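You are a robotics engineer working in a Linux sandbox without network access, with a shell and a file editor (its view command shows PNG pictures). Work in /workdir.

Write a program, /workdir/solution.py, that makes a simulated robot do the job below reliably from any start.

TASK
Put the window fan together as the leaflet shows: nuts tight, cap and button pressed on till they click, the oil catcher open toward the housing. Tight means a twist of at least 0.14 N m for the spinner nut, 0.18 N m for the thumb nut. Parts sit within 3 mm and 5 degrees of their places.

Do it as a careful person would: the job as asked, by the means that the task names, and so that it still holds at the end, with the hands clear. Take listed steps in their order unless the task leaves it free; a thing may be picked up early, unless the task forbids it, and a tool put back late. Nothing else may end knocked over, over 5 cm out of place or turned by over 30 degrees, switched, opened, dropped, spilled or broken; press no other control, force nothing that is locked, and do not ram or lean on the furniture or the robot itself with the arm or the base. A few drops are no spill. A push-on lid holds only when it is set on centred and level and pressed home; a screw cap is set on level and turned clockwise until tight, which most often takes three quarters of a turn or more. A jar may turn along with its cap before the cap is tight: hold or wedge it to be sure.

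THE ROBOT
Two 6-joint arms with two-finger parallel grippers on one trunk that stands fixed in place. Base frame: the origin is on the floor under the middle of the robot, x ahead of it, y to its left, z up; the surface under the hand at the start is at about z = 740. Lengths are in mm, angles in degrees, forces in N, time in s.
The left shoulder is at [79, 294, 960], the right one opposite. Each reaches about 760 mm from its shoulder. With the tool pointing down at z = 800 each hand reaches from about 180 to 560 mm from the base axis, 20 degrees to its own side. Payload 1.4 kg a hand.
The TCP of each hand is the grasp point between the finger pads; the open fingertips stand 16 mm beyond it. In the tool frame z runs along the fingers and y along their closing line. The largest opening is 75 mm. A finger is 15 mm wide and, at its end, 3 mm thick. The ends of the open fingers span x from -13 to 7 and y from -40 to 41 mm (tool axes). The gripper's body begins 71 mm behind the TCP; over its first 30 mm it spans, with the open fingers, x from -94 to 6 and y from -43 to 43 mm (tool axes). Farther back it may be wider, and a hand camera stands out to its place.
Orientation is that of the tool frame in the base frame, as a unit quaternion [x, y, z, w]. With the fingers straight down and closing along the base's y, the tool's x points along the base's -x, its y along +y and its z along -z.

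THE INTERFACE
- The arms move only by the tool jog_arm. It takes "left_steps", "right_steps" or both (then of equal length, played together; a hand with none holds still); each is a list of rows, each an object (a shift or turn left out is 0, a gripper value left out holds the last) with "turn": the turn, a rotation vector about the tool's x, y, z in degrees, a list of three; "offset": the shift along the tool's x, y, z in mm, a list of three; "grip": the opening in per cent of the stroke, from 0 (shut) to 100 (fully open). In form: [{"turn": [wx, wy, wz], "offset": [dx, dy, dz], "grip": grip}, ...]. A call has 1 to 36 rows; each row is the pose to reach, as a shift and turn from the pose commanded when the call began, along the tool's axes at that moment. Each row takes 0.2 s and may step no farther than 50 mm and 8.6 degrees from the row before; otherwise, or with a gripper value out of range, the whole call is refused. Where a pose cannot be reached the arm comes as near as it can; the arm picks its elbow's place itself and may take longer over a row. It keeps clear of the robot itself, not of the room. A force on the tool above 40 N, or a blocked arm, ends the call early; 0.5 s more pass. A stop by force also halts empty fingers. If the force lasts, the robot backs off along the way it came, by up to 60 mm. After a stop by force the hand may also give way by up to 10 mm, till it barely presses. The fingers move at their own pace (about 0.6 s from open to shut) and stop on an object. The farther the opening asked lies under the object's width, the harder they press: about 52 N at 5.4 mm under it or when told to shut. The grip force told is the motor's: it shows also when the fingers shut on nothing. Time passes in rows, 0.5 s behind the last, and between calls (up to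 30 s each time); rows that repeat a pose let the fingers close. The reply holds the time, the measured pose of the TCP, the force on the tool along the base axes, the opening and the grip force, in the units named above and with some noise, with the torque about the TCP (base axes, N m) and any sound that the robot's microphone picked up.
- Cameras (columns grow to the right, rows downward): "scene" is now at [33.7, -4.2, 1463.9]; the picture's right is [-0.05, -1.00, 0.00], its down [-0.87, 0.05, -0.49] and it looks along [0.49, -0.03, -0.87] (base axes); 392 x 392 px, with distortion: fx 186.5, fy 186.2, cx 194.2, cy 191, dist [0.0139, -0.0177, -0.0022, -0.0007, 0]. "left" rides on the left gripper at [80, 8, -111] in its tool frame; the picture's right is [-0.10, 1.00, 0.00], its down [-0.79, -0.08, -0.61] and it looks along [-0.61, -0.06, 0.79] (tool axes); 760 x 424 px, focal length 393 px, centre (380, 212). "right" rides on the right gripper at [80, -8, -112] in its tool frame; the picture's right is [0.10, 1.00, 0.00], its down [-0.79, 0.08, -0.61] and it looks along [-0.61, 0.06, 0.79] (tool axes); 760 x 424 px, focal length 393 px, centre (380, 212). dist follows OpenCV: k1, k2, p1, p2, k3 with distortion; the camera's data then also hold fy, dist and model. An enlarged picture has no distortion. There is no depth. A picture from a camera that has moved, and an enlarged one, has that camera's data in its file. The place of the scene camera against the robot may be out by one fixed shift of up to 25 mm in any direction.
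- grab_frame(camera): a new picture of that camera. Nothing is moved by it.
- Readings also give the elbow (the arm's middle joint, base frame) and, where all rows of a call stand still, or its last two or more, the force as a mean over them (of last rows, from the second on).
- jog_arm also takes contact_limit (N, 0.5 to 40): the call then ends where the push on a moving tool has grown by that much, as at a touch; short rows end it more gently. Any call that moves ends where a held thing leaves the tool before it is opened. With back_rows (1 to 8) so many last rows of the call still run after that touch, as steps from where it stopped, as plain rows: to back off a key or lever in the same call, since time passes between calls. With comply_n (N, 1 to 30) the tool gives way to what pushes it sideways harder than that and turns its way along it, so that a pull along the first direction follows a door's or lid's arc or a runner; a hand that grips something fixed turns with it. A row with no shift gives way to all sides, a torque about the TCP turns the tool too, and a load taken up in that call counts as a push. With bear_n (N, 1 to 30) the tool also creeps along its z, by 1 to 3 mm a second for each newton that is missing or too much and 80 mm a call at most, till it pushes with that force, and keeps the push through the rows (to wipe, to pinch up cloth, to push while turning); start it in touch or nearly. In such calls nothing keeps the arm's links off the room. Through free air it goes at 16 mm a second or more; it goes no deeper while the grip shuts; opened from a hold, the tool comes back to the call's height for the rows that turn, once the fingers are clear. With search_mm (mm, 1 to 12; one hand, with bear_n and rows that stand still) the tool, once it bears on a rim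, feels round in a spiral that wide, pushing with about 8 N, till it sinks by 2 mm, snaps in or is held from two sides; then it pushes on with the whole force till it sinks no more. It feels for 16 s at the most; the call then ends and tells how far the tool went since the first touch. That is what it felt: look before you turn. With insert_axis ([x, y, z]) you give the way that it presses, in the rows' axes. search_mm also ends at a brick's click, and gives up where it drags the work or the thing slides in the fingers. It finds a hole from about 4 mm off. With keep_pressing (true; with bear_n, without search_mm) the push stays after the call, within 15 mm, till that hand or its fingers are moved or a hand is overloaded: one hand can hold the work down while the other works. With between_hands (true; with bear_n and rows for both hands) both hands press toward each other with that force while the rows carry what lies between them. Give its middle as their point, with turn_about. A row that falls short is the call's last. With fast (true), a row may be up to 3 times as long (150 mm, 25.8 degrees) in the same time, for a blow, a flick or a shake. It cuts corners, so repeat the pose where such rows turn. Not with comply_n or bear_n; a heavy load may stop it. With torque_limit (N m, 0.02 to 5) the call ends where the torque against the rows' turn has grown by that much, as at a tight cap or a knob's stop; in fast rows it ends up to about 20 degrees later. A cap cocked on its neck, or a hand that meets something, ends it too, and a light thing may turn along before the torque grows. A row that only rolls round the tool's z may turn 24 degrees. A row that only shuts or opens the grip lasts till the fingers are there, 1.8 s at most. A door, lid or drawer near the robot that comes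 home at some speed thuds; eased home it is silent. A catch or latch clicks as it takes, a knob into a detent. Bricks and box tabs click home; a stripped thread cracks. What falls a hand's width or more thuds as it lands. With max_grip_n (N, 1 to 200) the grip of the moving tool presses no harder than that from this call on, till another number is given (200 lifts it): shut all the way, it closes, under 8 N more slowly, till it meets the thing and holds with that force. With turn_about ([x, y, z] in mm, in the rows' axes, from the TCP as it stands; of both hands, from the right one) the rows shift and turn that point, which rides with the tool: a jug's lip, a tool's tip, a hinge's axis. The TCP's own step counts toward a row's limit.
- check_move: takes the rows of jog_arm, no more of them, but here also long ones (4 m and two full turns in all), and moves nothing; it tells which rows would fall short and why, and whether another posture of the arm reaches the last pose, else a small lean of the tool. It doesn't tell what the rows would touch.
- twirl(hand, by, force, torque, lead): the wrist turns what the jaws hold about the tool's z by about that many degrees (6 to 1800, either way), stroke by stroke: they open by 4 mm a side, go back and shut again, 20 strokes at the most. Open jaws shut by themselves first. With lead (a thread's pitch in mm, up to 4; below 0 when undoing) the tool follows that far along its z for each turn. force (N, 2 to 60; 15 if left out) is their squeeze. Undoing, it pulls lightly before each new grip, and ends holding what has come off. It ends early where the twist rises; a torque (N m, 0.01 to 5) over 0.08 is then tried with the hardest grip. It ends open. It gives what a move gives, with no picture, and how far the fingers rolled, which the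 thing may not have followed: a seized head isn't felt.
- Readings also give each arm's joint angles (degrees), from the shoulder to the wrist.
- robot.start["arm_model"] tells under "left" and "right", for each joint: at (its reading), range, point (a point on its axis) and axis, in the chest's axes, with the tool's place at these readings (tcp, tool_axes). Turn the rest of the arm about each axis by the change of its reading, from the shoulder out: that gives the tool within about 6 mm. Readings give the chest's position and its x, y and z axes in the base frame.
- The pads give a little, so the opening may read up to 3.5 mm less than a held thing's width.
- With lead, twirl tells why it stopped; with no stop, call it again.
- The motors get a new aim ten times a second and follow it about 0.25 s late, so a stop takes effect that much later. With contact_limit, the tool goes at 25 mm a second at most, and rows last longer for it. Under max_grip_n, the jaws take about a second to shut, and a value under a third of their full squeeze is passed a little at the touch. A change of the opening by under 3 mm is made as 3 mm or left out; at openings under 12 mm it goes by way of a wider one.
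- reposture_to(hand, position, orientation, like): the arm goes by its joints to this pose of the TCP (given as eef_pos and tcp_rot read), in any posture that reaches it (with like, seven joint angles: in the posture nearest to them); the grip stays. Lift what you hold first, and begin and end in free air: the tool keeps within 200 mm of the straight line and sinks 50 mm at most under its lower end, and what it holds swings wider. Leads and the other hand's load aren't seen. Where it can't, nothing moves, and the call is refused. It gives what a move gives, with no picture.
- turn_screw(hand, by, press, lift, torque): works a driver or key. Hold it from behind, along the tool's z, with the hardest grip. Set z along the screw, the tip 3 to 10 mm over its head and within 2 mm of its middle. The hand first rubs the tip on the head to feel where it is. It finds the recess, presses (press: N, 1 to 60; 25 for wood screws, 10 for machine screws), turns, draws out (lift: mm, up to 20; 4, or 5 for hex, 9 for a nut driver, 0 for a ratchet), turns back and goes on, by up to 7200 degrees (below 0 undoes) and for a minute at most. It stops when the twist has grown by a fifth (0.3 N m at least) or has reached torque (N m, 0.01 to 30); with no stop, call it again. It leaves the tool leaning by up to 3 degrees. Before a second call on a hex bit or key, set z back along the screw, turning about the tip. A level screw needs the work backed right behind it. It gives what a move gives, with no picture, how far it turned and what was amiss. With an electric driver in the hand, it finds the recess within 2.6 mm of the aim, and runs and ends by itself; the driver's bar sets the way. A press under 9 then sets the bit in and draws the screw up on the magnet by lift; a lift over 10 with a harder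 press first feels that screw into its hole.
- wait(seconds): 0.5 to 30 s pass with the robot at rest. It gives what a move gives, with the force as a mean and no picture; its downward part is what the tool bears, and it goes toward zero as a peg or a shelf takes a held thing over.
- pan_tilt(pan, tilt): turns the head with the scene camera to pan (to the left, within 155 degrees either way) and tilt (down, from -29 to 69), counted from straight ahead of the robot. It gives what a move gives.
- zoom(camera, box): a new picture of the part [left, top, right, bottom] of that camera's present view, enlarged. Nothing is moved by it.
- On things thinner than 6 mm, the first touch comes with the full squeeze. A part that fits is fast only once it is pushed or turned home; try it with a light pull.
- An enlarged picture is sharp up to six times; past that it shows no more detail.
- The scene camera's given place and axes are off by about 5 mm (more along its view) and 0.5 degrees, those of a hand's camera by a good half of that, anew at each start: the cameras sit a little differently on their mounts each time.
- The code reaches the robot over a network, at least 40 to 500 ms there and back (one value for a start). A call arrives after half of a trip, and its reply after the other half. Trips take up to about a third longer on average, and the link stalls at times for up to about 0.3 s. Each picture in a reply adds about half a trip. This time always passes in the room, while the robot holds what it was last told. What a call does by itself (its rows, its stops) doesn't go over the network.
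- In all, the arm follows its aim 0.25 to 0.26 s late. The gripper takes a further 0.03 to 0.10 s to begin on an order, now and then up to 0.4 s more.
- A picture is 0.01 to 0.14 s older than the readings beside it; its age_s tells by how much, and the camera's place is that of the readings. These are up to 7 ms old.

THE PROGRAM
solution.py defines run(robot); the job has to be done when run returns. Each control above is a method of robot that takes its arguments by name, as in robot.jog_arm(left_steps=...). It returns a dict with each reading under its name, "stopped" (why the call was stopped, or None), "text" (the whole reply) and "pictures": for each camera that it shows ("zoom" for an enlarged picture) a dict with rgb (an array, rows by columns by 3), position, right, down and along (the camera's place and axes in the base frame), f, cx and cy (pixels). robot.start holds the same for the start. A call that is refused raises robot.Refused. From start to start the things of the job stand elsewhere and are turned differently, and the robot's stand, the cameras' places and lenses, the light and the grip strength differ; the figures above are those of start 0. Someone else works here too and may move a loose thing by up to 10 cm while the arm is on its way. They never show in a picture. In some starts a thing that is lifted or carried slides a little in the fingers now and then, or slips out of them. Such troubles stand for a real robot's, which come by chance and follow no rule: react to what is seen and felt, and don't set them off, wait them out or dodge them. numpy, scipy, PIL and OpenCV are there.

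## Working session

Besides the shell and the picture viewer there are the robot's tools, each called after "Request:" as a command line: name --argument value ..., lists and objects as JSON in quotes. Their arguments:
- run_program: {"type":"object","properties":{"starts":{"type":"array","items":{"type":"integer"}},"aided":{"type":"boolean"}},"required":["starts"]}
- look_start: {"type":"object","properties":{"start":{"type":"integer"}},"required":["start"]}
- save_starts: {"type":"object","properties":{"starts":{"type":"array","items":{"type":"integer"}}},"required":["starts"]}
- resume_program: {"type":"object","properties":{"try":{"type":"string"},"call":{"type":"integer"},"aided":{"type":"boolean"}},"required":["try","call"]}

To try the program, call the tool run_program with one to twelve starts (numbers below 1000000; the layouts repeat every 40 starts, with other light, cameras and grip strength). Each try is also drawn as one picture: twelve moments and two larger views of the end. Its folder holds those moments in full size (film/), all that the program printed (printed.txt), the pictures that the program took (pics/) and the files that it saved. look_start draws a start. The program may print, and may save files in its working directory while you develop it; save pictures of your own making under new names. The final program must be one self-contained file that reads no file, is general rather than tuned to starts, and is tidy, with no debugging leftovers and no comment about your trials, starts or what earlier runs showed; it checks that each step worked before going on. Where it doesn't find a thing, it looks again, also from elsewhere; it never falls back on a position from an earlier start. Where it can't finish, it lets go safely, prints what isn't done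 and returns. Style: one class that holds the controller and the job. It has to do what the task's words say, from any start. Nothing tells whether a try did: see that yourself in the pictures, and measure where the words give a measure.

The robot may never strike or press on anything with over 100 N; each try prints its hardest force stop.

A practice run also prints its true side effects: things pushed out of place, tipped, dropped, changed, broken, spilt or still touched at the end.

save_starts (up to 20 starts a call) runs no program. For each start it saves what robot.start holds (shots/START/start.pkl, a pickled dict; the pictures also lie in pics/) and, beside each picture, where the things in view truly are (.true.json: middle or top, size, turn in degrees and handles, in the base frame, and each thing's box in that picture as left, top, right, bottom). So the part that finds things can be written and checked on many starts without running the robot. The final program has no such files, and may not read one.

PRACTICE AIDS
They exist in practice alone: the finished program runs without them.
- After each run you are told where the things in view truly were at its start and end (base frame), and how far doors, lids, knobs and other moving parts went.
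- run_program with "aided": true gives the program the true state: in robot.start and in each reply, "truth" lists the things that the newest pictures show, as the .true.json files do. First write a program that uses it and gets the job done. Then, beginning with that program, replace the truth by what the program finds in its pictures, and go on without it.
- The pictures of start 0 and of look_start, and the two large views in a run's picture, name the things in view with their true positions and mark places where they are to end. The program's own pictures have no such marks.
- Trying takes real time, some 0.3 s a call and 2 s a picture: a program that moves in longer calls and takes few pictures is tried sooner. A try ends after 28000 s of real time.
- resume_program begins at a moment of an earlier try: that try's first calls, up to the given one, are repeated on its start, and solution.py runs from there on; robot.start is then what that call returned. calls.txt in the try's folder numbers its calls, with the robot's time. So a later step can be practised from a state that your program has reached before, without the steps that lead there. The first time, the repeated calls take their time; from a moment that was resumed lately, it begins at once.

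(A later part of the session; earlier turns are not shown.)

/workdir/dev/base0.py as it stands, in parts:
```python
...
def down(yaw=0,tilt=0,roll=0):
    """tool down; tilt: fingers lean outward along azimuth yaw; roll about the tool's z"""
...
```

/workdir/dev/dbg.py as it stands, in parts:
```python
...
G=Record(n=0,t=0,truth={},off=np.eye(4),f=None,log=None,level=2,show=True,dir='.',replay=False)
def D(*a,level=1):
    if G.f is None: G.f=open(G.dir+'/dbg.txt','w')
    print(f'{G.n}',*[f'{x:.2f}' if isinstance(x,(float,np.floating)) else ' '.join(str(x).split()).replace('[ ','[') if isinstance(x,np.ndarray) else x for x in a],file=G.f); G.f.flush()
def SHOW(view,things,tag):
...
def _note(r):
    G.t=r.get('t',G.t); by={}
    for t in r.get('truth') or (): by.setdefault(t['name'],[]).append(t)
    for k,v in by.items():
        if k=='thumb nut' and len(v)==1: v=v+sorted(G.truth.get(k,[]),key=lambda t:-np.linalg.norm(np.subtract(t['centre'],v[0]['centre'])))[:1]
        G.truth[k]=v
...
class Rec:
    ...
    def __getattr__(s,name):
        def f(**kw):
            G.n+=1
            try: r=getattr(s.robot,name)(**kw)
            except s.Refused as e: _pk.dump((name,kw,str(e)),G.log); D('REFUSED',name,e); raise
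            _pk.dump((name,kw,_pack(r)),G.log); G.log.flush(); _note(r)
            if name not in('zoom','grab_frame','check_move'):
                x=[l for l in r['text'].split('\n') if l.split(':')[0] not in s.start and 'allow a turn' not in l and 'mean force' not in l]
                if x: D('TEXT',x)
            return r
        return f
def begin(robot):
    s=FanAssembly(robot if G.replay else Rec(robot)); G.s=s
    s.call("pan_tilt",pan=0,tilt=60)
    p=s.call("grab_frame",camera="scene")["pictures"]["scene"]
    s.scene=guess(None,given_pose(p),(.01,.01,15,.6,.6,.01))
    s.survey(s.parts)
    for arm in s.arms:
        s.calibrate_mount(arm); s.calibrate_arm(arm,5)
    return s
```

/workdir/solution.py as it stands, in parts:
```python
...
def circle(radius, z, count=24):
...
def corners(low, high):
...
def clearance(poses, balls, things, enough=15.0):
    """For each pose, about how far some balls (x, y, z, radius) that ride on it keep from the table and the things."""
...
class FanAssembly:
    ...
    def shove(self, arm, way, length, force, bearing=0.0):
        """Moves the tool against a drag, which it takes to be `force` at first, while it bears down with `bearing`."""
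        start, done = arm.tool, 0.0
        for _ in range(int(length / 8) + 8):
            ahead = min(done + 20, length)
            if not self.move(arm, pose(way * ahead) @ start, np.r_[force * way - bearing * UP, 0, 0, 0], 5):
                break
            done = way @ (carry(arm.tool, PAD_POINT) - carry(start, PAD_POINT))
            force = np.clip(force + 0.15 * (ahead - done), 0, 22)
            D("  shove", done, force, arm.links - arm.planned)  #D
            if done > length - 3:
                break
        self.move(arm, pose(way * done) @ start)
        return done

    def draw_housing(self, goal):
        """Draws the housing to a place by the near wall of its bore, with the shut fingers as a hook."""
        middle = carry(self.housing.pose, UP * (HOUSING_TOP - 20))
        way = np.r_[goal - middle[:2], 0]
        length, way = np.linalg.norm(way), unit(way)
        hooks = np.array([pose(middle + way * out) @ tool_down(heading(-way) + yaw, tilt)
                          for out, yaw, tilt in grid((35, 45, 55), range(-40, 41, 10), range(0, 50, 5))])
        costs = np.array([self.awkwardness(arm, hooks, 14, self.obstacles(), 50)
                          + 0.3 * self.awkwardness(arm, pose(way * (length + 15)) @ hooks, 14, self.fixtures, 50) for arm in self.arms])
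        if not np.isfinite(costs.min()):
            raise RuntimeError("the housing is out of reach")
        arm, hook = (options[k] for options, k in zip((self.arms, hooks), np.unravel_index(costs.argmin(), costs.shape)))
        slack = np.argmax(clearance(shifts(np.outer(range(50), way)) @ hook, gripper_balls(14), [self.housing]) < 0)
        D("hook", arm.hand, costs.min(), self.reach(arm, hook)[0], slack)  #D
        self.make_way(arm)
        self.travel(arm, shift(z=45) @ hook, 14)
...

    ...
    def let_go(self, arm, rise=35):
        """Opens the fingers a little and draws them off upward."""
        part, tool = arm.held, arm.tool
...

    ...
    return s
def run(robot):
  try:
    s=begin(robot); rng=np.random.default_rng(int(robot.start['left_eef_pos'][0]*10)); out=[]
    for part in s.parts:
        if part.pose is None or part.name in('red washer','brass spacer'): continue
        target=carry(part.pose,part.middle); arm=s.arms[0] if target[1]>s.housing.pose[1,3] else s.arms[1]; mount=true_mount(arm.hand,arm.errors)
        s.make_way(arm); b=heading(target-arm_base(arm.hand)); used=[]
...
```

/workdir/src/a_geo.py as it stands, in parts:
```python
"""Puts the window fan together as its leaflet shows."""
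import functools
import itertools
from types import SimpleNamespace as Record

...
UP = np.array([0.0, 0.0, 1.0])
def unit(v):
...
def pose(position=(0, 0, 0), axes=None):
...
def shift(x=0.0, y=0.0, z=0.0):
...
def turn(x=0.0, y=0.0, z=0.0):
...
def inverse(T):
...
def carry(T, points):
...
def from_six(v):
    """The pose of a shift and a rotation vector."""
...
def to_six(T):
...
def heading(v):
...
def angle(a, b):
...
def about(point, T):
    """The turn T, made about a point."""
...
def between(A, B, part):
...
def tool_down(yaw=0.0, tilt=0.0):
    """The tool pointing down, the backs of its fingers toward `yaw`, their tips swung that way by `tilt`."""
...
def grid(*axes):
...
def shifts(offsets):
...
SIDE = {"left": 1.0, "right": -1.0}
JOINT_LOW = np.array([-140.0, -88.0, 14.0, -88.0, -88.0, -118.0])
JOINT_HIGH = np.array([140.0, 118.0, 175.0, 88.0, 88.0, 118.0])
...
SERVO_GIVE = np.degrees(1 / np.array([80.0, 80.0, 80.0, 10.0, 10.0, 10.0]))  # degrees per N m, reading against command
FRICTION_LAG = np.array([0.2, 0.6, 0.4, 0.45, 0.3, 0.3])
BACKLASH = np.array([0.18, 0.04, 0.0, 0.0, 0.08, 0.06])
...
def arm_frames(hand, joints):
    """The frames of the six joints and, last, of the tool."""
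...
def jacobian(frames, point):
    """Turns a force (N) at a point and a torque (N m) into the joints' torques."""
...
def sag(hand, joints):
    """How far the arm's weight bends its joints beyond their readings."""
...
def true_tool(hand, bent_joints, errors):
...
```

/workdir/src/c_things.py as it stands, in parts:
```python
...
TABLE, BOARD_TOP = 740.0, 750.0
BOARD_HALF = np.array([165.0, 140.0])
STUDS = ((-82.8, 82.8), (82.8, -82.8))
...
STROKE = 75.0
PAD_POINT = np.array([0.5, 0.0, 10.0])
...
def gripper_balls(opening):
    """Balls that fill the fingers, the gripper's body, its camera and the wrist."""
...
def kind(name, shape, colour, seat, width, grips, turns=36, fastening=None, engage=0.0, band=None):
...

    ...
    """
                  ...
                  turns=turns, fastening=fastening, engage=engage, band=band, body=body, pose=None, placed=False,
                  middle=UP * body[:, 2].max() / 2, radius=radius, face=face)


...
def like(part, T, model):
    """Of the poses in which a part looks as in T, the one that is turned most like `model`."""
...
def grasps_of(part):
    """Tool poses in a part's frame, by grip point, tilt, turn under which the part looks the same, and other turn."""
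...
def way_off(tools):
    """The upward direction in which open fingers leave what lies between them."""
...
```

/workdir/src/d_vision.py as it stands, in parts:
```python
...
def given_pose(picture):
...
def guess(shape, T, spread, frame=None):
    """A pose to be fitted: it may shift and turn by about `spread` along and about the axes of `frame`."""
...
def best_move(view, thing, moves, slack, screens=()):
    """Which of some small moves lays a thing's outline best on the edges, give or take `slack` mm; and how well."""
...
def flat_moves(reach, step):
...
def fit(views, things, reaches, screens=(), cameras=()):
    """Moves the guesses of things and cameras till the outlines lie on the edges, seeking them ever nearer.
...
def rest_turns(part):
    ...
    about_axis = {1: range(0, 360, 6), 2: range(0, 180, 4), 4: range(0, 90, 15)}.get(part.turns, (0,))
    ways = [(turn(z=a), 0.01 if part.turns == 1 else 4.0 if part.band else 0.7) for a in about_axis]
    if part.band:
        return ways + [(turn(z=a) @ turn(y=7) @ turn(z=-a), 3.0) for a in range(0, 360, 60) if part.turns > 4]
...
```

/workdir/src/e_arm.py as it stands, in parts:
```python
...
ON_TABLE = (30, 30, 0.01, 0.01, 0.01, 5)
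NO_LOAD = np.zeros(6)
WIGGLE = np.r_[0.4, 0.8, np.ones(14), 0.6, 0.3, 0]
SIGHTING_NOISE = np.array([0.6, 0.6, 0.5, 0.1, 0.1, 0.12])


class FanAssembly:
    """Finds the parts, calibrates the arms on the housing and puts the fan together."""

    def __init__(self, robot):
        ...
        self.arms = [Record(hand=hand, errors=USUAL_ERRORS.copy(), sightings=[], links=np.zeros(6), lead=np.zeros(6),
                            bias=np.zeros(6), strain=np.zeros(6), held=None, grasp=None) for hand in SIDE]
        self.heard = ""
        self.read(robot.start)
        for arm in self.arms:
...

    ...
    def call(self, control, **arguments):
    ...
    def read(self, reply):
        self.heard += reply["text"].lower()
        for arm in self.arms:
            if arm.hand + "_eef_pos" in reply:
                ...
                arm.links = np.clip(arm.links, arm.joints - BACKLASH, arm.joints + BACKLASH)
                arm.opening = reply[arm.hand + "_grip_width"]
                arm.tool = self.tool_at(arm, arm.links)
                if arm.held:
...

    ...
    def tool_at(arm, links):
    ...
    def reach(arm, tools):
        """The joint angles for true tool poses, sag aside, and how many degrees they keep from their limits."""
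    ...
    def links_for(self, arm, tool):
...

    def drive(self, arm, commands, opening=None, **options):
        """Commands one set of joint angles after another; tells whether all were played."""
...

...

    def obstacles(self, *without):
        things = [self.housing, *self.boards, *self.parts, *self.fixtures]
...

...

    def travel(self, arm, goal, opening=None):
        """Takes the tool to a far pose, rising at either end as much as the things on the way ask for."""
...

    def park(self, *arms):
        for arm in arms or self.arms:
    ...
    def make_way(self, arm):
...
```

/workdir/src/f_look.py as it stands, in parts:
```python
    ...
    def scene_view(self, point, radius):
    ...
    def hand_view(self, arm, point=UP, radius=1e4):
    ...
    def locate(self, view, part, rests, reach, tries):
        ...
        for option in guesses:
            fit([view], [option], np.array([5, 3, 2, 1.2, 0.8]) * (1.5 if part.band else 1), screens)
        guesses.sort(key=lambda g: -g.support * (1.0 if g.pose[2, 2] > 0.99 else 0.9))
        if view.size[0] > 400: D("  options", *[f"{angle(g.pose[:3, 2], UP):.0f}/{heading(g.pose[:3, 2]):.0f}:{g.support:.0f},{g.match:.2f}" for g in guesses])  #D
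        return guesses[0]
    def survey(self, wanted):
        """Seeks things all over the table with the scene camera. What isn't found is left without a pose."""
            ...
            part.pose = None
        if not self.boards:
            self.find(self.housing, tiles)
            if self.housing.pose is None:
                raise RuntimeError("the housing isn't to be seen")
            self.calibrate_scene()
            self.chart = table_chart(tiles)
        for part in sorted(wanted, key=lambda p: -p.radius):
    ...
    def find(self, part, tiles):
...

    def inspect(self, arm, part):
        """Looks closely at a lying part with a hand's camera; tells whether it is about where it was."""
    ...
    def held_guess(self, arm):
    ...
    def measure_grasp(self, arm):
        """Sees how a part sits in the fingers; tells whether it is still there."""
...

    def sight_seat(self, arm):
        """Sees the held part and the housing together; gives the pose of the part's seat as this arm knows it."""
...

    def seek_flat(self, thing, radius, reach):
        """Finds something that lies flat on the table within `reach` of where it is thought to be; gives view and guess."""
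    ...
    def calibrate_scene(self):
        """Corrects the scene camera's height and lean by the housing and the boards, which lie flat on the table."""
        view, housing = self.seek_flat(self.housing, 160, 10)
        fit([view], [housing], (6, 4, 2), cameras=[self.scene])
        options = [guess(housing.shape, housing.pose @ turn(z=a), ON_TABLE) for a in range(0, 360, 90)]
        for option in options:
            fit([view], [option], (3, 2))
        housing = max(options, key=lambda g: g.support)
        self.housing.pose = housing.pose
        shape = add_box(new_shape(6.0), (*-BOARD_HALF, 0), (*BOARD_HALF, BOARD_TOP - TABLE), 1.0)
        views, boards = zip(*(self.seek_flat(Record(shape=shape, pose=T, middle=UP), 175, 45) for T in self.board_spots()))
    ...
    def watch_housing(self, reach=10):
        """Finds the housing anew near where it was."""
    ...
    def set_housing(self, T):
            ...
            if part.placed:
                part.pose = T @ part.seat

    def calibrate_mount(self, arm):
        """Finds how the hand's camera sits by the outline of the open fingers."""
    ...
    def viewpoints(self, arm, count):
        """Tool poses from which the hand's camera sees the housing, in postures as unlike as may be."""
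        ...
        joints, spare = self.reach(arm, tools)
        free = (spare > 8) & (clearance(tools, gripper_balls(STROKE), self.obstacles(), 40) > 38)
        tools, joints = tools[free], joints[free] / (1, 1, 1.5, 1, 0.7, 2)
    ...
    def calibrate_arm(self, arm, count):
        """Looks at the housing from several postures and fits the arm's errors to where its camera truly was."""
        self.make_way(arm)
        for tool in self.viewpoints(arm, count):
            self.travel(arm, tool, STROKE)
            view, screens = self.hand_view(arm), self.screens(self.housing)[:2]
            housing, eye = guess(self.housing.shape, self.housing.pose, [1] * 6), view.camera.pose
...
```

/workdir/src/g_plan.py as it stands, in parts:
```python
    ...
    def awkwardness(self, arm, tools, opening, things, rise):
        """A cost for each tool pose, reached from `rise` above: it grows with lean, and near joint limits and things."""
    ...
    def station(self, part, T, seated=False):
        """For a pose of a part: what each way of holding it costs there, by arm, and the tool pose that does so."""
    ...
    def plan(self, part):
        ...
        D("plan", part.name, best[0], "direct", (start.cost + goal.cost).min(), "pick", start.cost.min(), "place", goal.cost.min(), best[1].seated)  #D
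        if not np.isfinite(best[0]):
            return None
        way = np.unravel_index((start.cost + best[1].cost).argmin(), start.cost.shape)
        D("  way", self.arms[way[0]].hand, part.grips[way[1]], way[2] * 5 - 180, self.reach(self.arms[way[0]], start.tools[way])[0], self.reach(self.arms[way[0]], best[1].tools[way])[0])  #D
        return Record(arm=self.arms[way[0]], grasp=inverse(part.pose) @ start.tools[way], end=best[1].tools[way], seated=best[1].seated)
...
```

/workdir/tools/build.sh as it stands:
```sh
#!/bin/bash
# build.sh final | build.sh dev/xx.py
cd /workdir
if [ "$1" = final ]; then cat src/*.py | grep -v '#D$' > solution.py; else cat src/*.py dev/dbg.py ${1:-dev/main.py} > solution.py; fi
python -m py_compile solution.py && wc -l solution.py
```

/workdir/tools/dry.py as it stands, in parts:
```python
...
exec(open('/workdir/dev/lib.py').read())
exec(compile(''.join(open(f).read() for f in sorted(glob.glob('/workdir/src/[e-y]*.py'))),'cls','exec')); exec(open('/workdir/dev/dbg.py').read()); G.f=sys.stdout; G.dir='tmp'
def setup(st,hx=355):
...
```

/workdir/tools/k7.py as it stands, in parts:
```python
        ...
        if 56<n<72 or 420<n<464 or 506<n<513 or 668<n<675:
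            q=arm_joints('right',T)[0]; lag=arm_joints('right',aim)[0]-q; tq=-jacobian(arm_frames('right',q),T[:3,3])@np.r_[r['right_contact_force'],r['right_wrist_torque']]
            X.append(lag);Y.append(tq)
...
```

```bash
cd /workdir && export OMP_NUM_THREADS=1 && python - <<'E'
p='src/e_arm.py'; s=open(p).read()
def rep(o,n):
    global s
    assert o in s,o
    s=s.replace(o,n)
rep("WIGGLE = np.r_[0.4, 0.8, np.ones(14), 0.6, 0.3, 0]\n","")
rep("bias=np.zeros(6), strain=np.zeros(6), held=None, grasp=None) for hand in SIDE]","bias=np.zeros(6), strain=np.zeros(6), aim_known=True, held=None, grasp=None) for hand in SIDE]")
rep('''        self.heard = ""
''','''        self.clicks = 0
''')
rep('''        self.heard += reply["text"].lower()
''','''        self.clicks += bool(re.search(r"heard:.*(snap|click)", reply["text"]))
''')
rep('''                arm.opening = reply[arm.hand + "_grip_width"]
''','''                arm.opening, arm.posture = reply[arm.hand + "_grip_width"], list(reply[arm.hand + "_joint angles"])
''')
a=s.index('    def drive(self'); b=s.index('    def obstacles(self')
s=s[:a]+'''    def rest(self, arm):
        """Has the arm aim at where it stands: after a stop, the pose that it was last told isn't known."""
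        arm.aim, arm.planned = arm.reading, arm.links
        arm.lead, arm.bias, arm.strain = np.zeros((3, 6))
        try:
            self.call("reposture_to", hand=arm.hand, position=arm.aim[:3, 3].tolist(), like=arm.posture,
                      orientation=Rotation.from_matrix(arm.aim[:3, :3]).as_quat().tolist())
            arm.aim_known = True
        except self.robot.Refused:
            arm.aim_known = False

    def drive(self, arm, commands, opening=None, **options):
        """Commands one set of joint angles after another; tells whether they were played without a stop by twist."""
        poses, stride = [arm.aim], 2 if "fast" in options else 1
        for joints in commands:
            last, T = poses[-1], arm_frames(arm.hand, np.clip(joints, JOINT_LOW + (0, 0, 3, 0, 0, 0), JOINT_HIGH))[-1]
            step = to_six(inverse(last) @ T)
            count = 1 + int(max(np.linalg.norm(step[:3]) / 45, np.linalg.norm(step[3:]) / 6.5) / stride)
            poses += [between(last, T, (k + 1) / count) for k in range(count)]
        for batch in np.array_split(poses[1:], 1 + (len(poses) - 2) * stride // 24):
            steps = [to_six(inverse(arm.aim) @ T) for T in batch]
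            rows = [{"offset": step[:3].tolist(), "turn": step[3:].tolist()} for step in steps]
            if opening is not None:
                rows[0]["grip"] = float(np.clip(100 * opening / STROKE, 0, 100))
            reply = self.call("jog_arm", **{arm.hand + "_steps": rows}, **options)
            arm.aim = arm.aim @ from_six(steps[-1])
            if reply["stopped"] or "out of reach" in reply["text"]:
                self.rest(arm)
                require("torque_limit" in options and reply["stopped"], "the arm was stopped on its way")
                return False
        if not arm.aim_known:
            self.rest(arm)
        return True

    @staticmethod
    def strains(arm, links):
        """Turns a load that the fingertips put on something into how far the joints' aims must run ahead."""
        frames = arm_frames(arm.hand, links + arm.errors[:6])
        return SERVO_GIVE[:, None] * jacobian(frames, carry(frames[-1], PAD_POINT))

    def follow(self, arm, path, load=NO_LOAD, opening=None, **options):
        """Leads the links along a path, ahead of their friction, and ends up putting a load on what the tool touches."""
        strain, commands = self.strains(arm, path[-1]) @ load, []
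        for links, part in zip(path, np.linspace(0, 1, len(path) + 1)[1:]):
            arm.lead = np.clip(arm.lead + 5 * (links - arm.planned), -FULL_LEAD, FULL_LEAD)
            arm.planned = links
            commands.append(links + arm.lead + arm.bias + arm.strain + part * (strain - arm.strain))
        moved = np.ptp([arm.links, *path], axis=0) > 0.8
        arm.links, arm.strain = np.where(moved, path[-1] - 30 * arm.lead, arm.links), strain
        return self.drive(arm, commands + commands[-1:], opening, **options)

    def move(self, arm, goal, load=NO_LOAD, pace=8.0, opening=None):
        """Takes the tool along a straight line, by `pace` mm a row."""
        start = self.tool_at(arm, arm.planned)
        step = to_six(inverse(start) @ goal)
        count = 2 + int(max(np.linalg.norm(step[:3]) / pace, np.linalg.norm(step[3:]) / 5.5))
        self.follow(arm, [self.links_for(arm, between(start, goal, (k + 1) / count)) for k in range(count)], load, opening)

    def trim(self, arm):
        """Shifts the aims of the joints against what they fell short by, for the tool's further way down."""
        miss = arm.planned - arm.links
        idle = np.abs(self.links_for(arm, shift(z=-4) @ arm.tool) - arm.links) < np.abs(miss)
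        turn_back = idle & (miss * arm.lead < 0) & (np.abs(miss) > 0.12)
        arm.lead = np.where(turn_back, np.sign(miss) * FULL_LEAD, arm.lead)
        arm.bias = (arm.bias + 0.6 * miss * ~turn_back).clip(-3, 3)

    def settle(self, arm, goal, within, points=PAD_POINT):
        """Takes the tool to a pose in free air, and some points that ride on it to within `within` mm of their places."""
        for _ in range(4):
            self.move(arm, goal, pace=5)
            self.trim(arm)
            miss = np.linalg.norm((carry(arm.tool, points) - carry(goal, points)) * (1, 1, 0.4), axis=-1).max()
            D("  settle", miss, arm.planned - arm.links, level=2)  #D
            if miss < within:
                break
        require(miss < within + 5, "the hand doesn't get to its place")

    def grip(self, arm, opening, squeeze=200):
        self.drive(arm, [arm.planned + arm.lead + arm.bias + arm.strain] * 3, opening, max_grip_n=squeeze)

'''+s[b:]
a=s.index('    def travel(self'); b=s.index('    def park(self')
s=s[:a]+'''    def route(self, arm, goal):
        """A path to a far pose that rises at either end as much as the things on the way ask for."""
        start, things, balls = self.tool_at(arm, arm.planned), self.obstacles(arm.held), self.balls(arm)
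        gaps = clearance(np.array([start, goal]), balls, things, 30) - 3
        ends, best = (arm.planned, self.links_for(arm, goal)), (-np.inf, None)
        for lifts in sorted(itertools.product((0, 30, 70, 120, 180), repeat=2), key=sum):
            a, b = (self.links_for(arm, shift(z=lift) @ T) for lift, T in zip(lifts, (start, goal)))
            path = np.concatenate([np.linspace(p, q, 2 + int(np.abs((q - p) / (2.5, 2.5, 3, 4, 4, 5)).max()))[1:]
                                   for p, q in ((ends[0], a), (a, b), (b, ends[1]))])
            bend = sag(arm.hand, (a + b) / 2)
            tools = np.array([true_tool(arm.hand, links + bend, arm.errors) for links in path])
            apart = np.linalg.norm(tools[:, None, :2, 3] - (start[:2, 3], goal[:2, 3]), axis=2)
            spare = (clearance(tools, balls, things, 26) - (gaps + 0.3 * apart).min(1).clip(max=25)).min()
            if spare > best[0] + 1:
                best = spare, path
            if spare > -1:
                break
        if best[0] < -2: D("TIGHT travel", best[0], gaps)  #D
        return best[1]

    def travel(self, arm, goal, opening=None):
        arm.bias = np.zeros(6)
        self.follow(arm, self.route(arm, goal), opening=opening)

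'''+s[b:]
rep("NO_LOAD = np.zeros(6)\n","NO_LOAD = np.zeros(6)\nFULL_LEAD = FRICTION_LAG + BACKLASH\n")
rep('''

class FanAssembly:''','''

def require(condition, trouble):
    if not condition:
        raise RuntimeError(trouble)


def push(force, twist=0.0):
    """A load: a force (N) and a torque about the upright (N m)."""
    return np.r_[force, twist * UP]


class FanAssembly:''')
open(p,'w').write(s)

p='src/a_geo.py'; s=open(p).read()
rep("import functools\nimport itertools\n","import contextlib\nimport functools\nimport itertools\nimport re\n")
open(p,'w').write(s)

p='src/c_things.py'; s=open(p).read()
rep("middle=UP * body[:, 2].max() / 2, radius=radius, face=face)",'middle=UP * body[:, 2].max() / 2, radius=radius, face=face, done=False,\n                  reversible=name in ("brass spacer", "red washer"))')
open(p,'w').write(s)
p='src/d_vision.py'; s=open(p).read()
rep("for a in about_axis]\n    if part.turns == 4","for a in about_axis if not part.reversible]\n    if part.turns == 4")
open(p,'w').write(s)

p='src/f_look.py'; s=open(p).read()
rep("np.array([5, 3, 2, 1.2, 0.8])","np.array([5, 3, 2, 1.3, 1.1])")
rep("guesses.sort(key=lambda g: -g.support * (1.0 if g.pose[2, 2] > 0.99 else 0.9))","guesses.sort(key=lambda g: -max(g.support, 1) * g.match * (1.0 if g.pose[2, 2] > 0.99 else 0.9))")
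rep("for g in guesses])  #D","for g in guesses[:3]], level=2)  #D")
rep('''        if not self.boards:
            self.find(self.housing, tiles)
            if self.housing.pose is None:
                raise RuntimeError("the housing isn't to be seen")
            self.calibrate_scene()
''','''        if self.housing.pose is None or not self.watch_housing():
            self.find_housing(tiles)
        if not self.boards:
            self.calibrate_scene()
''')
rep('''    def inspect(self, arm, part):''','''    def find_housing(self, tiles):
        self.set_housing(None)
        self.find(self.housing, tiles)
        require(self.housing.pose is not None, "the housing isn't to be seen")
        view, housing = self.seek_flat(self.housing, 160, 10)
        if not self.boards:
            fit([view], [housing], (6, 4, 2), cameras=[self.scene])
        options = [guess(housing.shape, housing.pose @ turn(z=a), ON_TABLE) for a in range(0, 360, 90)]
        for option in options:
            fit([view], [option], (3, 2))
        self.set_housing(max(options, key=lambda g: g.support).pose)

    def inspect(self, arm, part):''')
rep('''        fit([view], [housing], (6, 4, 2), cameras=[self.scene])
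        options = [guess(housing.shape, housing.pose @ turn(z=a), ON_TABLE) for a in range(0, 360, 90)]
        for option in options:
            fit([view], [option], (3, 2))
        housing = max(options, key=lambda g: g.support)
        self.housing.pose = housing.pose
''','')
rep("part.pose = T @ part.seat\n","part.pose = None if T is None else T @ part.seat\n")
a=s.index('    def sight_seat(self'); b=s.index('    def seek_flat(self')
s=s[:a]+'''    def sight_fan(self, arm, part, option):
        """Sees a part and the fan together. Fits the guess of the part; gives its seat as this arm sees it, or None."""
        middle, seat = carry(option.pose, part.middle), self.housing.pose @ part.seat
        mouth = carry(seat, part.middle * (part.turns == 4)) + UP * part.engage
        views = [self.hand_view(arm)] + [self.hand_view(arm, (mouth + middle) / 2, part.radius + 24) for _ in range(not part.band)]
        things = [self.housing, *(other for other in self.parts if other.placed and other.turns == 2 and other is not part)]
        screens, whole = self.screens(part, *things), Record(shape=things[-1].shape, pose=things[-1].pose)
        fits = []
        for move in (np.eye(4), best_move(views[0], whole, flat_moves(12, 1.5), 1.5, [*screens, option])[0]):
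            guesses = [guess(thing.shape, move @ thing.pose, (3, 3, 1, 0.2, 0.2, 1), pose(mouth)) for thing in things]
            fits.append([*guesses, guess(option.shape, option.first, option.spread, option.frame)])
            fit(views, fits[-1], (5, 3, 2, 1.3, 1), screens)
        *guesses, found = max(fits, key=lambda guesses: sum(g.support for g in guesses))
        base = guesses[-1 if part.name == "guard cap" else 0]
        for k, view in enumerate(views): SHOW(view, [found, *guesses], f"seat{k}")  #D
        D(" seat", *[x for g, t in zip(guesses, things) for x in (t.name[-5:], g.match, int(g.seen), to_six(pose(-mouth) @ g.pose @ inverse(t.pose) @ pose(mouth))[[0, 1, 2, 5]].round(1))], "part", found.match, found.step.round(1))  #D
        base, thing = max(zip(guesses, things), key=lambda pair: pair[0].match + 0.25 * (pair[0] is base))
        if base.seen < 25:
            return found, seat
        return found, base.pose @ inverse(thing.pose) @ seat if base.match > 0.5 else None

'''+s[b:]
rep("free = (spare > 8) &","free = (spare > 14) &")
rep('''        for tool in self.viewpoints(arm, count):
            self.travel(arm, tool, STROKE)
''','''        for tool in self.viewpoints(arm, count):
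            self.travel(arm, tool, STROKE)
''')
open(p,'w').write(s)

p='src/g_plan.py'; s=open(p).read()
rep('''        if not np.isfinite(best[0]):
            return None
''','''        require(np.isfinite(best[0]), "no hand can take it as it lies")
''')
rep('''self.reach(self.arms[way[0]], start.tools[way])[0], self.reach(self.arms[way[0]], best[1].tools[way])[0])''','''self.reach(self.arms[way[0]], start.tools[way])[0].round(), self.reach(self.arms[way[0]], best[1].tools[way])[0].round())''')
s+='''    def stroke_for(self, part):
        """The arm and the tool poses, 10 degrees apart, for a long clockwise stroke round a nut that is nearly home."""
        tools, best = (self.housing.pose @ part.seat @ grasps_of(part))[:, 36:46, ::-1, 0], (-np.inf, None, None)
        for arm in self.arms:
            costs = self.awkwardness(arm, tools, part.width + 9, self.obstacles(part), 25)
            for ring, cost in zip(tools.reshape(-1, 36, 4, 4), costs.reshape(-1, 36)):
                for first, count in itertools.product(np.flatnonzero(np.isfinite(cost)), range(5, 23)):
                    run = np.arange(first, first + count) % 36
                    merit = -40 / count - cost[run].max()
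                    if merit > best[0]:
                        best = merit, arm, ring[run]
        require(best[1], "no hand can turn it")
        return best[1:]

'''
open(p,'w').write(s)
E
cat > src/h_work.py <<'E'
    # ------------------------------------------------------------ bringing things within reach

    def shove(self, arm, way, length, force, bearing=0.0):
        """Moves the tool against a drag, which it takes to be `force` at first, while it bears down with `bearing`."""
        start, done, load = arm.tool, 0.0, push(force * way - bearing * UP)
        with contextlib.suppress(RuntimeError):
            for _ in range(int(length / 10) + 6):
                self.move(arm, pose(way * min(done + 20, length)) @ start, load, 5)
                done = way @ (carry(arm.tool, PAD_POINT) - carry(start, PAD_POINT))
                D("  shove", done, load[:3], arm.links - arm.planned, G.r[arm.hand + "_contact_force"], level=2)  #D
                if done > length - 3:
                    break
                lags = self.strains(arm, arm.links)[:, :2] / FRICTION_LAG[:, None]
                load[:2] += 0.8 * np.linalg.lstsq(lags, (arm.planned - arm.links) / FRICTION_LAG, rcond=None)[0]
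                load[:2] *= 20 / max(20, np.linalg.norm(load[:2]))
        self.move(arm, pose(way * done) @ start)
        return done

    def easiest(self, tools, move, opening):
        """Of some tool poses that are to be shifted by `move`: the cost, the arm and the pose of the easiest."""
        costs = np.array([self.awkwardness(arm, tools, opening, self.obstacles(), 40)
                          + 0.3 * self.awkwardness(arm, pose(move + 30 * unit(move)) @ tools, opening, self.fixtures, 40)
                          for arm in self.arms])
        arm, tool = np.unravel_index(costs.argmin(), costs.shape)
        return costs.min(), self.arms[arm], tools[tool]

    def draw_housing(self):
        """Draws the housing to where all its seats are in reach, by its shaft or the near wall of its bore."""
        for _ in range(4):
            middle = self.housing.pose[:3, 3]
            move = np.array([410 + 60 * self.housing.pose[0, 1], self.fixtures[1].pose[1, 3], middle[2]]) - middle
            if np.abs(move / (14, 30, 1)).max() < 1:
                return
            way = unit(move)
            holds = np.array([pose(middle + way * out + UP * height) @ tool_down(yaw, tilt)
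                              for yaw, tilt in grid(range(-30, 31, 10), range(0, 55, 5))
                              for out, height in ((0, 66), *((out, 40) for out in (35, 45, 55) if way[0] < -0.8))])
            for length in np.linalg.norm(move) * np.array([1, 0.7, 0.4]):
                cost, arm, hold = self.easiest(holds, way * length, 22)
                if np.isfinite(cost):
                    break
            require(np.isfinite(cost), "the housing is out of reach")
            slack = np.argmax(clearance(shifts(np.outer(range(60), way)) @ hold, gripper_balls(0), [self.housing]) < 0)
            D("hook", arm.hand, cost, self.reach(arm, hold)[0].round(), slack, length)  #D
            self.make_way(arm)
            self.travel(arm, shift(z=40) @ hold, 22)
            self.move(arm, hold)
            self.grip(arm, 0)
            self.move(arm, pose(way * slack) @ hold, pace=4)
            moved = pose(way * self.shove(arm, way, length, 8.0))
            self.set_housing(moved @ self.housing.pose)
            self.move(arm, moved @ hold)
            self.grip(arm, 22)
            self.move(arm, shift(z=50) @ moved @ hold)
            self.park()
            self.watch_housing(40)
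            self.survey([part for part in self.parts if not part.placed])

    def slide_board(self, board, goal):
        """Slides a board to a place, with the shut fingers bearing on it."""
        move = np.r_[goal - board.pose[:2, 3], 0]
        way, things = unit(move), self.obstacles(*self.boards)
        spots = [pose(np.r_[board.pose[:2, 3], BOARD_TOP + 20] + (-out, side, 0)) @ tool_down(yaw, tilt)
                 for out, side, yaw, tilt in grid((60, 90, 120), (-25, 0, 25), range(-60, 61, 30), range(0, 50, 10))]
        spots = np.array(spots)[clearance(np.array(spots), gripper_balls(0), things) > 8]
        require(len(spots), "there is no room to slide the board")
        cost, arm, spot = self.easiest(spots, move, 0)
        require(np.isfinite(cost), "the board is out of reach")
        self.make_way(arm)
        self.travel(arm, shift(z=25) @ spot, 0)
        self.move(arm, shift(z=-8) @ spot, pace=4)
        self.move(arm, arm.tool, push(-14 * UP))
        board.pose = pose(way * self.shove(arm, way, np.linalg.norm(move), 6.0, 14.0)) @ board.pose
        self.move(arm, shift(z=40) @ arm.tool)
        self.park()
        found = self.seek_flat(board, 175, 60)[1]
        board.pose = found.pose
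        D("board", found.match, board.pose[:2, 3] - goal, heading(board.pose[:3, 0]))  #D
        self.survey([part for part in self.parts if not part.placed])

    def bring_in_reach(self, part):
        """Slides a board nearer if a part lies too far out on it."""
        for board in self.boards:
            on_it = (np.abs(carry(inverse(board.pose), part.pose[:3, 3])[:2]) < BOARD_HALF + 10).all()
            if on_it and part.pose[0, 3] > 650 and self.station(part, part.pose).cost.min() > 9:
                self.slide_board(board, board.pose[:2, 3] - (35, 0))
                return True
        return False

    # ------------------------------------------------------------ handling

    def pick(self, part):
        """Takes a part up; gives the plan for carrying it."""
        for _ in range(5):
            plan = self.plan(part)
            arm, tool = plan.arm, part.pose @ plan.grasp
            self.make_way(arm)
            self.travel(arm, pose(35 * way_off(tool)) @ tool, part.width + 14)
            self.trim(arm)
            require(self.inspect(arm, part), "it isn't where it was")
            change = to_six(inverse(tool) @ part.pose @ plan.grasp)
            if np.linalg.norm(change[:3]) < 15 and np.linalg.norm(change[3:]) < 8:
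                break
        tool = part.pose @ plan.grasp
        self.settle(arm, pose(16 * way_off(tool)) @ tool, 2.5)
        self.settle(arm, tool, 2.0)
        self.grip(arm, 0)
        D(" gripped", arm.opening, to_six(inverse(tool) @ arm.tool).round(1))  #D
        arm.held, arm.taken_at, arm.grasp = part, tool, inverse(tool) @ pose(tool[:3, 3] - arm.tool[:3, 3]) @ part.pose
        arm.grasp[1, 3] = inverse(plan.grasp)[1, 3]
        require(self.holds(arm), "the fingers missed it")
        self.move(arm, shift(z=25) @ tool, pace=5)
        require(self.holds(arm) and self.measure_grasp(arm), "it didn't come up well")
        return plan

    @staticmethod
    def holds(arm):
        return max(arm.held.width - 5, 0.6) < arm.opening < arm.held.width + 3

    def let_go(self, arm, rise=35):
        """Opens the fingers a little and draws them off upward."""
        part, tool = arm.held, arm.tool
        arm.lead, arm.bias = np.zeros((2, 6))
        arm.planned = arm.links
        self.follow(arm, [arm.links])
        arm.held = None
        self.grip(arm, part.width + 9)
        self.move(arm, pose(rise * way_off(tool)) @ tool, pace=6)

    def put_down(self, arm, tool):
        self.travel(arm, shift(z=20) @ tool)
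        self.move(arm, shift(z=-3) @ tool, pace=4)
        self.let_go(arm)

    @staticmethod
    def height(arm, goal):
        return (carry(arm.tool, PAD_POINT) - carry(goal, PAD_POINT))[2]

    def jiggle(self, arm, force):
        """Tugs what the tool holds to and fro, one way after another."""
        aim, strains = arm.planned + arm.bias + arm.strain, self.strains(arm, arm.links)
        twist = 0.07 * force * (arm.held.turns < 5)
        tugs = [push(force * turn(z=a)[:3, 0], twist * way) for a, way in zip((0, 180, 300, 120, 240, 60), (1, -1, -1, 1, 1, -1))]
        self.drive(arm, [aim + strains @ tug for tug in (*tugs, NO_LOAD) for _ in range(2)])

    def lower(self, arm, goal, floor):
        """Lowers a held part till it is `floor` mm over its seat, jiggling it where it catches; tells whether it got there."""
        mouth, clicks, forces = arm.held.engage, self.clicks, [1.2, 2.0, 3.0, 3.5, 4.0, 4.5]
        aim = height = self.height(arm, goal)
        while height > floor and self.clicks == clicks:
            aim = max(aim - (5 if height > mouth - 3 else 12), min(floor - 3, aim - 2))
            self.move(arm, shift(z=aim) @ goal, pace=3)
            before, height = height, self.height(arm, goal)
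            D("  lower", aim, height, to_six(inverse(goal @ arm.grasp) @ arm.held.pose).round(1), TRUEZ(arm.held))  #D
            while height > max(floor, aim + 5, before - 1):
                if not self.holds(arm) or len(forces) < (6 if height > mouth - 2.5 else 1):
                    return False
                aim = height - 5.5
                self.move(arm, shift(z=aim) @ goal)
                self.jiggle(arm, forces.pop(0))
                before, height = height, self.height(arm, goal)
                D("  jiggle", height, to_six(inverse(goal @ arm.grasp) @ arm.held.pose).round(1), TRUEZ(arm.held))  #D
        return True

    def aim_at_seat(self, arm, goal):
        """Looks at the held part and the fan; gives the tool's pose for the part at home."""
        part = arm.held
        require(self.holds(arm), "it slipped out of the fingers")
        held, seat = self.sight_fan(arm, part, self.held_guess(arm))
        require(seat is not None, "the fan isn't where it was")
        if held.match > 0.55:
            part.pose, arm.grasp = held.pose, inverse(arm.tool) @ held.pose
        else:
            require(self.measure_grasp(arm), "it has shifted in the fingers")
        return like(part, seat, goal @ arm.grasp) @ inverse(arm.grasp)

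    def set_on(self, arm, tool):
        """Sets the held part on its seat or, if it is to be fastened, as far on as it goes freely."""
        part = arm.held
        mouth = np.c_[STUDS, (37, 37)] if part.turns == 2 else corners((-25, -25, 0), (25, 25, 26)) if part.turns == 4 else np.zeros((1, 3))
        goal = like(part, self.housing.pose @ part.seat, tool @ arm.grasp) @ inverse(arm.grasp)
        self.travel(arm, shift(z=part.engage + 20) @ goal)
        self.trim(arm)
        goal = self.aim_at_seat(arm, goal)
        for offset in np.r_[np.zeros((3, 3)), circle(1.5, 0, 5), circle(2.8, 0, 6)]:
            self.settle(arm, shift(z=part.engage + 9) @ goal, 2.5, carry(arm.grasp, mouth))
            goal = pose(offset) @ self.aim_at_seat(arm, goal)
            self.settle(arm, shift(z=part.engage + 3) @ goal, 1.0, carry(arm.grasp, mouth))
            if self.lower(arm, goal, part.engage - 3 if part.fastening else 1.2):
                if part.fastening == "click":
                    self.press(arm, (8, 16))
                elif part.fastening:
                    self.move(arm, goal, pace=3)
                    self.jiggle(arm, 1.2)
                    D("  nut on", self.height(arm, goal), TRUEZ(part))  #D
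                self.let_go(arm, 25)
                return
        raise RuntimeError("it doesn't go on")

    def gap_under(self, arm, part):
        """Looks at a part on the fan; gives how high it sits over its seat, or None if it isn't on it."""
        found, seat = self.sight_fan(arm, part, guess(part.shape, part.pose, (2, 2, 4, 2, 2, 2), pose(carry(part.pose, part.middle))))
        if seat is None or found.match < 0.55:
            return None
        off = carry(found.pose, part.middle) - carry(seat, part.middle)
        turned = np.linalg.norm(to_six(inverse(like(part, seat, found.pose)) @ found.pose)[3:])
        D(" gap", off.round(1), turned, TRUEZ(part))  #D
        return off[2] if np.linalg.norm(off[:2]) < 4 and turned < 6 else None

    # ------------------------------------------------------------ fastening

    def press(self, arm, forces):
        """Bears down where the tool stands, ever harder, till something clicks."""
        tool = arm.tool
        for force in forces:
            if not self.clicks:
                self.follow(arm, [self.links_for(arm, shift(z=self.height(arm, tool) - 2) @ tool)] * 4, push(-force * UP))
                D("  press", force, to_six(inverse(tool) @ arm.tool).round(1), G.r[arm.hand + "_contact_force"])  #D

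    def press_home(self, part):
        """Presses on a part with the shut fingers till it clicks."""
        top = carry(part.pose, 2 * part.middle)
        tools = np.array([pose(top + 8 * UP) @ tool_down(yaw, tilt) @ shift(-1, 0, -16)
                          for yaw, tilt in grid(range(-180, 180, 20), range(0, 35, 5))])
        cost, arm, tool = self.easiest(tools, -UP, 4)
        require(np.isfinite(cost), "no hand can press it")
        self.make_way(arm)
        self.travel(arm, shift(z=15) @ tool, 4)
        self.settle(arm, tool, 1.5)
        self.move(arm, shift(z=-12) @ tool, pace=3)
        self.press(arm, (12, 18, 23, 27, 31))
        self.move(arm, shift(z=-8) @ tool)
        self.move(arm, shift(z=15) @ tool)
        self.grip(arm, part.width + 14)
        return arm

    def twist(self, arm, axis):
        """The clockwise torque that the tool puts on a nut, by how far the joints trail their aims."""
        rates = self.links_for(arm, about(axis, turn(z=-1)) @ arm.tool) - self.links_for(arm, arm.tool)
        return (arm.planned - arm.links) / SERVO_GIVE @ rates

    def screw_home(self, part):
        """Spins a nut down with a light grip, stroke by stroke, and tightens it with a firm one."""
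        arm, stroke = self.stroke_for(part)
        axis, middle, turned = (self.housing.pose @ part.seat)[:3, 3], len(stroke) // 2 - 1, 0
        D("stroke", arm.hand, len(stroke), angle(stroke[0][:3, 2], -UP))  #D
        self.make_way(arm)
        self.travel(arm, shift(z=28) @ stroke[middle], part.width + 12)
        found, seat = self.sight_fan(arm, part, guess(part.shape, part.pose, (2, 2, 4, 2, 2, 2)))
        require(seat is not None and found.match > 0.5, "it isn't on its thread")
        stroke, axis, gap, at = pose(seat[:3, 3] - axis) @ stroke, seat[:3, 3], np.clip(found.pose[2, 3] - seat[2, 3], 0, 7), middle
        for _ in range(1 + 400 // len(stroke)):
            rise = shift(z=max(gap - turned / 320, 0))
            self.regrip(arm, part, rise @ stroke[at::-1], 15)
            at, snug = 0, False
            for batch in np.array_split(range(1, len(stroke)), 1 + len(stroke) // 13):
                free = self.follow(arm, [self.links_for(arm, shift(z=-2) @ rise @ stroke[k]) for k in batch], fast=True, torque_limit=0.2)
                at = np.argmin([angle(T[:3, 0], arm.tool[:3, 0]) for T in stroke])
                D("  spin", turned + 10 * at, free, self.twist(arm, axis), G.r[arm.hand + "_wrist_torque"][2], self.height(arm, stroke[at]), TRUEZ(part))  #D
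                snug = not free or self.twist(arm, axis) > 0.2
                if snug:
                    break
            turned += 10 * at
            if snug:
                self.regrip(arm, part, rise @ stroke[np.linspace(at, middle, abs(at - middle) + 1, dtype=int)], 200)
                start, at = arm.tool, middle + 2
                for degrees in range(2, 22, 2):
                    self.move(arm, about(axis, turn(z=-degrees)) @ start)
                    D("  tighten", degrees, self.twist(arm, axis), G.r[arm.hand + "_wrist_torque"][2], TRUEZ(part))  #D
                    if degrees > 4 and self.twist(arm, axis) > part.fastening + TIGHTER:
                        arm.held, arm.grasp = part, inverse(arm.tool) @ self.housing.pose @ part.seat
                        self.let_go(arm, 25)
                        return arm
        raise RuntimeError("it doesn't get tight")

    def regrip(self, arm, part, tools, squeeze):
        """Lets go of a nut, goes round it by some poses and takes it again."""
        self.grip(arm, part.width + 10)
        self.move(arm, tools[0])
        self.follow(arm, [self.links_for(arm, T) for T in tools], fast=True)
        self.grip(arm, 0, squeeze)
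        require(abs(arm.opening - part.width) < 4, "the fingers missed it")

E
cat > src/i_job.py <<'E'
    # ------------------------------------------------------------ the job

    def get_ready(self):
        """Finds everything, calibrates the arms and draws the housing within reach."""
        if self.scene is None:
            self.call("pan_tilt", pan=0, tilt=60)
            picture = self.call("grab_frame", camera="scene")["pictures"]["scene"]
            self.scene = guess(None, given_pose(picture), (0.01, 0.01, 15, 0.6, 0.6, 0.01))
            self.park()
            for arm in self.arms:
                self.calibrate_mount(arm)
        self.survey(self.parts)
        for arm in self.arms:
            self.calibrate_arm(arm, 5 - len(arm.sightings))
            require(len(arm.sightings) >= 4, "a hand's camera doesn't find the housing")
        self.draw_housing()
        for arm in self.arms[::-1]:
            self.calibrate_arm(arm, 8 - len(arm.sightings))
        return True

    def advance(self, part):
        """Takes a part one step nearer to being fitted; tells whether it is."""
        if not part.placed:
            if part.pose is None:
                self.survey([other for other in self.parts if not other.placed])
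                require(part.pose is not None, "it isn't to be seen")
            if self.bring_in_reach(part):
                return False
            plan = self.pick(part)
            arm, self.clicks = plan.arm, 0
            if not plan.seated:
                self.put_down(arm, plan.end)
                return False
            self.watch_housing()
            self.set_on(arm, plan.end)
            gap = self.gap_under(arm, part)
            require(gap is not None and gap < (part.engage if part.fastening else 2.5), "it doesn't sit on its seat")
            part.placed, part.pose = True, shift(z=gap * bool(part.fastening)) @ self.housing.pose @ part.seat
        if part.fastening and not (part.fastening == "click" and self.clicks):
            arm = self.press_home(part) if part.fastening == "click" else self.screw_home(part)
            gap = self.gap_under(arm, part)
            require(gap is not None and gap < 2.5, "it isn't home")
        return True

    def back_off(self):
        """Puts back what a hand still holds and frees both hands."""
        for arm in self.arms:
            part = arm.held
            with contextlib.suppress(RuntimeError):
                if part and self.holds(arm):
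                    self.move(arm, shift(z=20 + part.engage * (arm.tool[2, 3] > arm.taken_at[2, 3] + 5)) @ arm.tool, pace=5)
                    self.put_down(arm, arm.taken_at)
            arm.held = None
            with contextlib.suppress(RuntimeError):
                if arm.tool[2, 3] < TABLE + 170:
                    self.grip(arm, arm.opening + 9)
                    self.move(arm, shift(z=50) @ arm.tool)

    def persist(self, step, part=None):
        """Repeats a step till it tells that it is done, backing off after each trouble."""
        trouble = "it takes too many moves"
        for _ in range(ATTEMPTS):
            try:
                if step(part) if part else step():
                    return
            except RuntimeError as error:
                trouble = str(error)
                D("TROUBLE", trouble)  #D
                self.back_off()
                if part and not part.placed:
                    part.pose = None
        raise RuntimeError(trouble)

    def assemble(self):
        try:
            self.persist(self.get_ready)
            for part in self.parts:
                self.persist(self.advance, part)
                part.done = True
                D("DONE", part.name, TRUEZ(part), "t", G.t)  #D
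            print("The fan is put together.")
        except RuntimeError as trouble:
            print(f"Not done: {', '.join(part.name for part in self.parts if not part.done)}. With the first of these, {trouble}.")
        for arm in self.arms * 2:
            with contextlib.suppress(RuntimeError):
                self.park(arm)


def run(robot):
    FanAssembly(robot).assemble()
E
sed -i 's/^SIGHTING_NOISE = /ATTEMPTS = 5\nTIGHTER = 0.3\nSIGHTING_NOISE = /' src/e_arm.py
python - <<'E'
p='/workdir/dev/dbg.py'; s=open(p).read()
s=s.replace("and 'mean force' not in l]","and 'mean force' not in l and 'stops so far' not in l]").replace("    G.t=r.get('t',G.t); by={}","    G.t=r.get('t',G.t); by={}\n    if 'left_eef_pos' in r: G.r=r")
s=s.replace("print(f'{G.n}',","print(f'{G.n}'+'.'*(level-1),").replace("G.log.flush(); _note(r)","G.log.flush(); _note(r); _os.path.exists('/workdir/tmp/STOP') and 1/0")
s=s[:s.index('def begin(')]+'''def TRUEZ(part):
    ts=G.truth.get(part.name); h=G.truth.get('window fan housing')
    if not ts or not h: return ''
    H=pose((*h[0]['centre'][:2],745))@turn(z=h[0]['yaw'])@shift(y=21); c=carry(H@part.seat,part.middle); t=min(ts,key=lambda t:np.linalg.norm(t['centre']-c))
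    return f"T{(t['centre']-c).round().astype(int).tolist()}/{t['tilt']}/{t['yaw']:.0f}".replace(' ','')
'''
open(p,'w').write(s)
open('/workdir/dev/main.py','w').write('''def run(robot):
  try:
    s=FanAssembly(robot if G.replay else Rec(robot)); G.s=s; s.assemble()
    v=s.scene_view(s.housing.pose[:3,3]+60*UP,160); SHOW(v,[],'end'); D('END',*[TRUEZ(p) for p in s.parts])
  except Exception: D(_tb.format_exc())
''')
E
tools/build.sh dev/main.py; python -m pyflakes solution.py 2>/dev/null | head
```

```text
1720 solution.py
```

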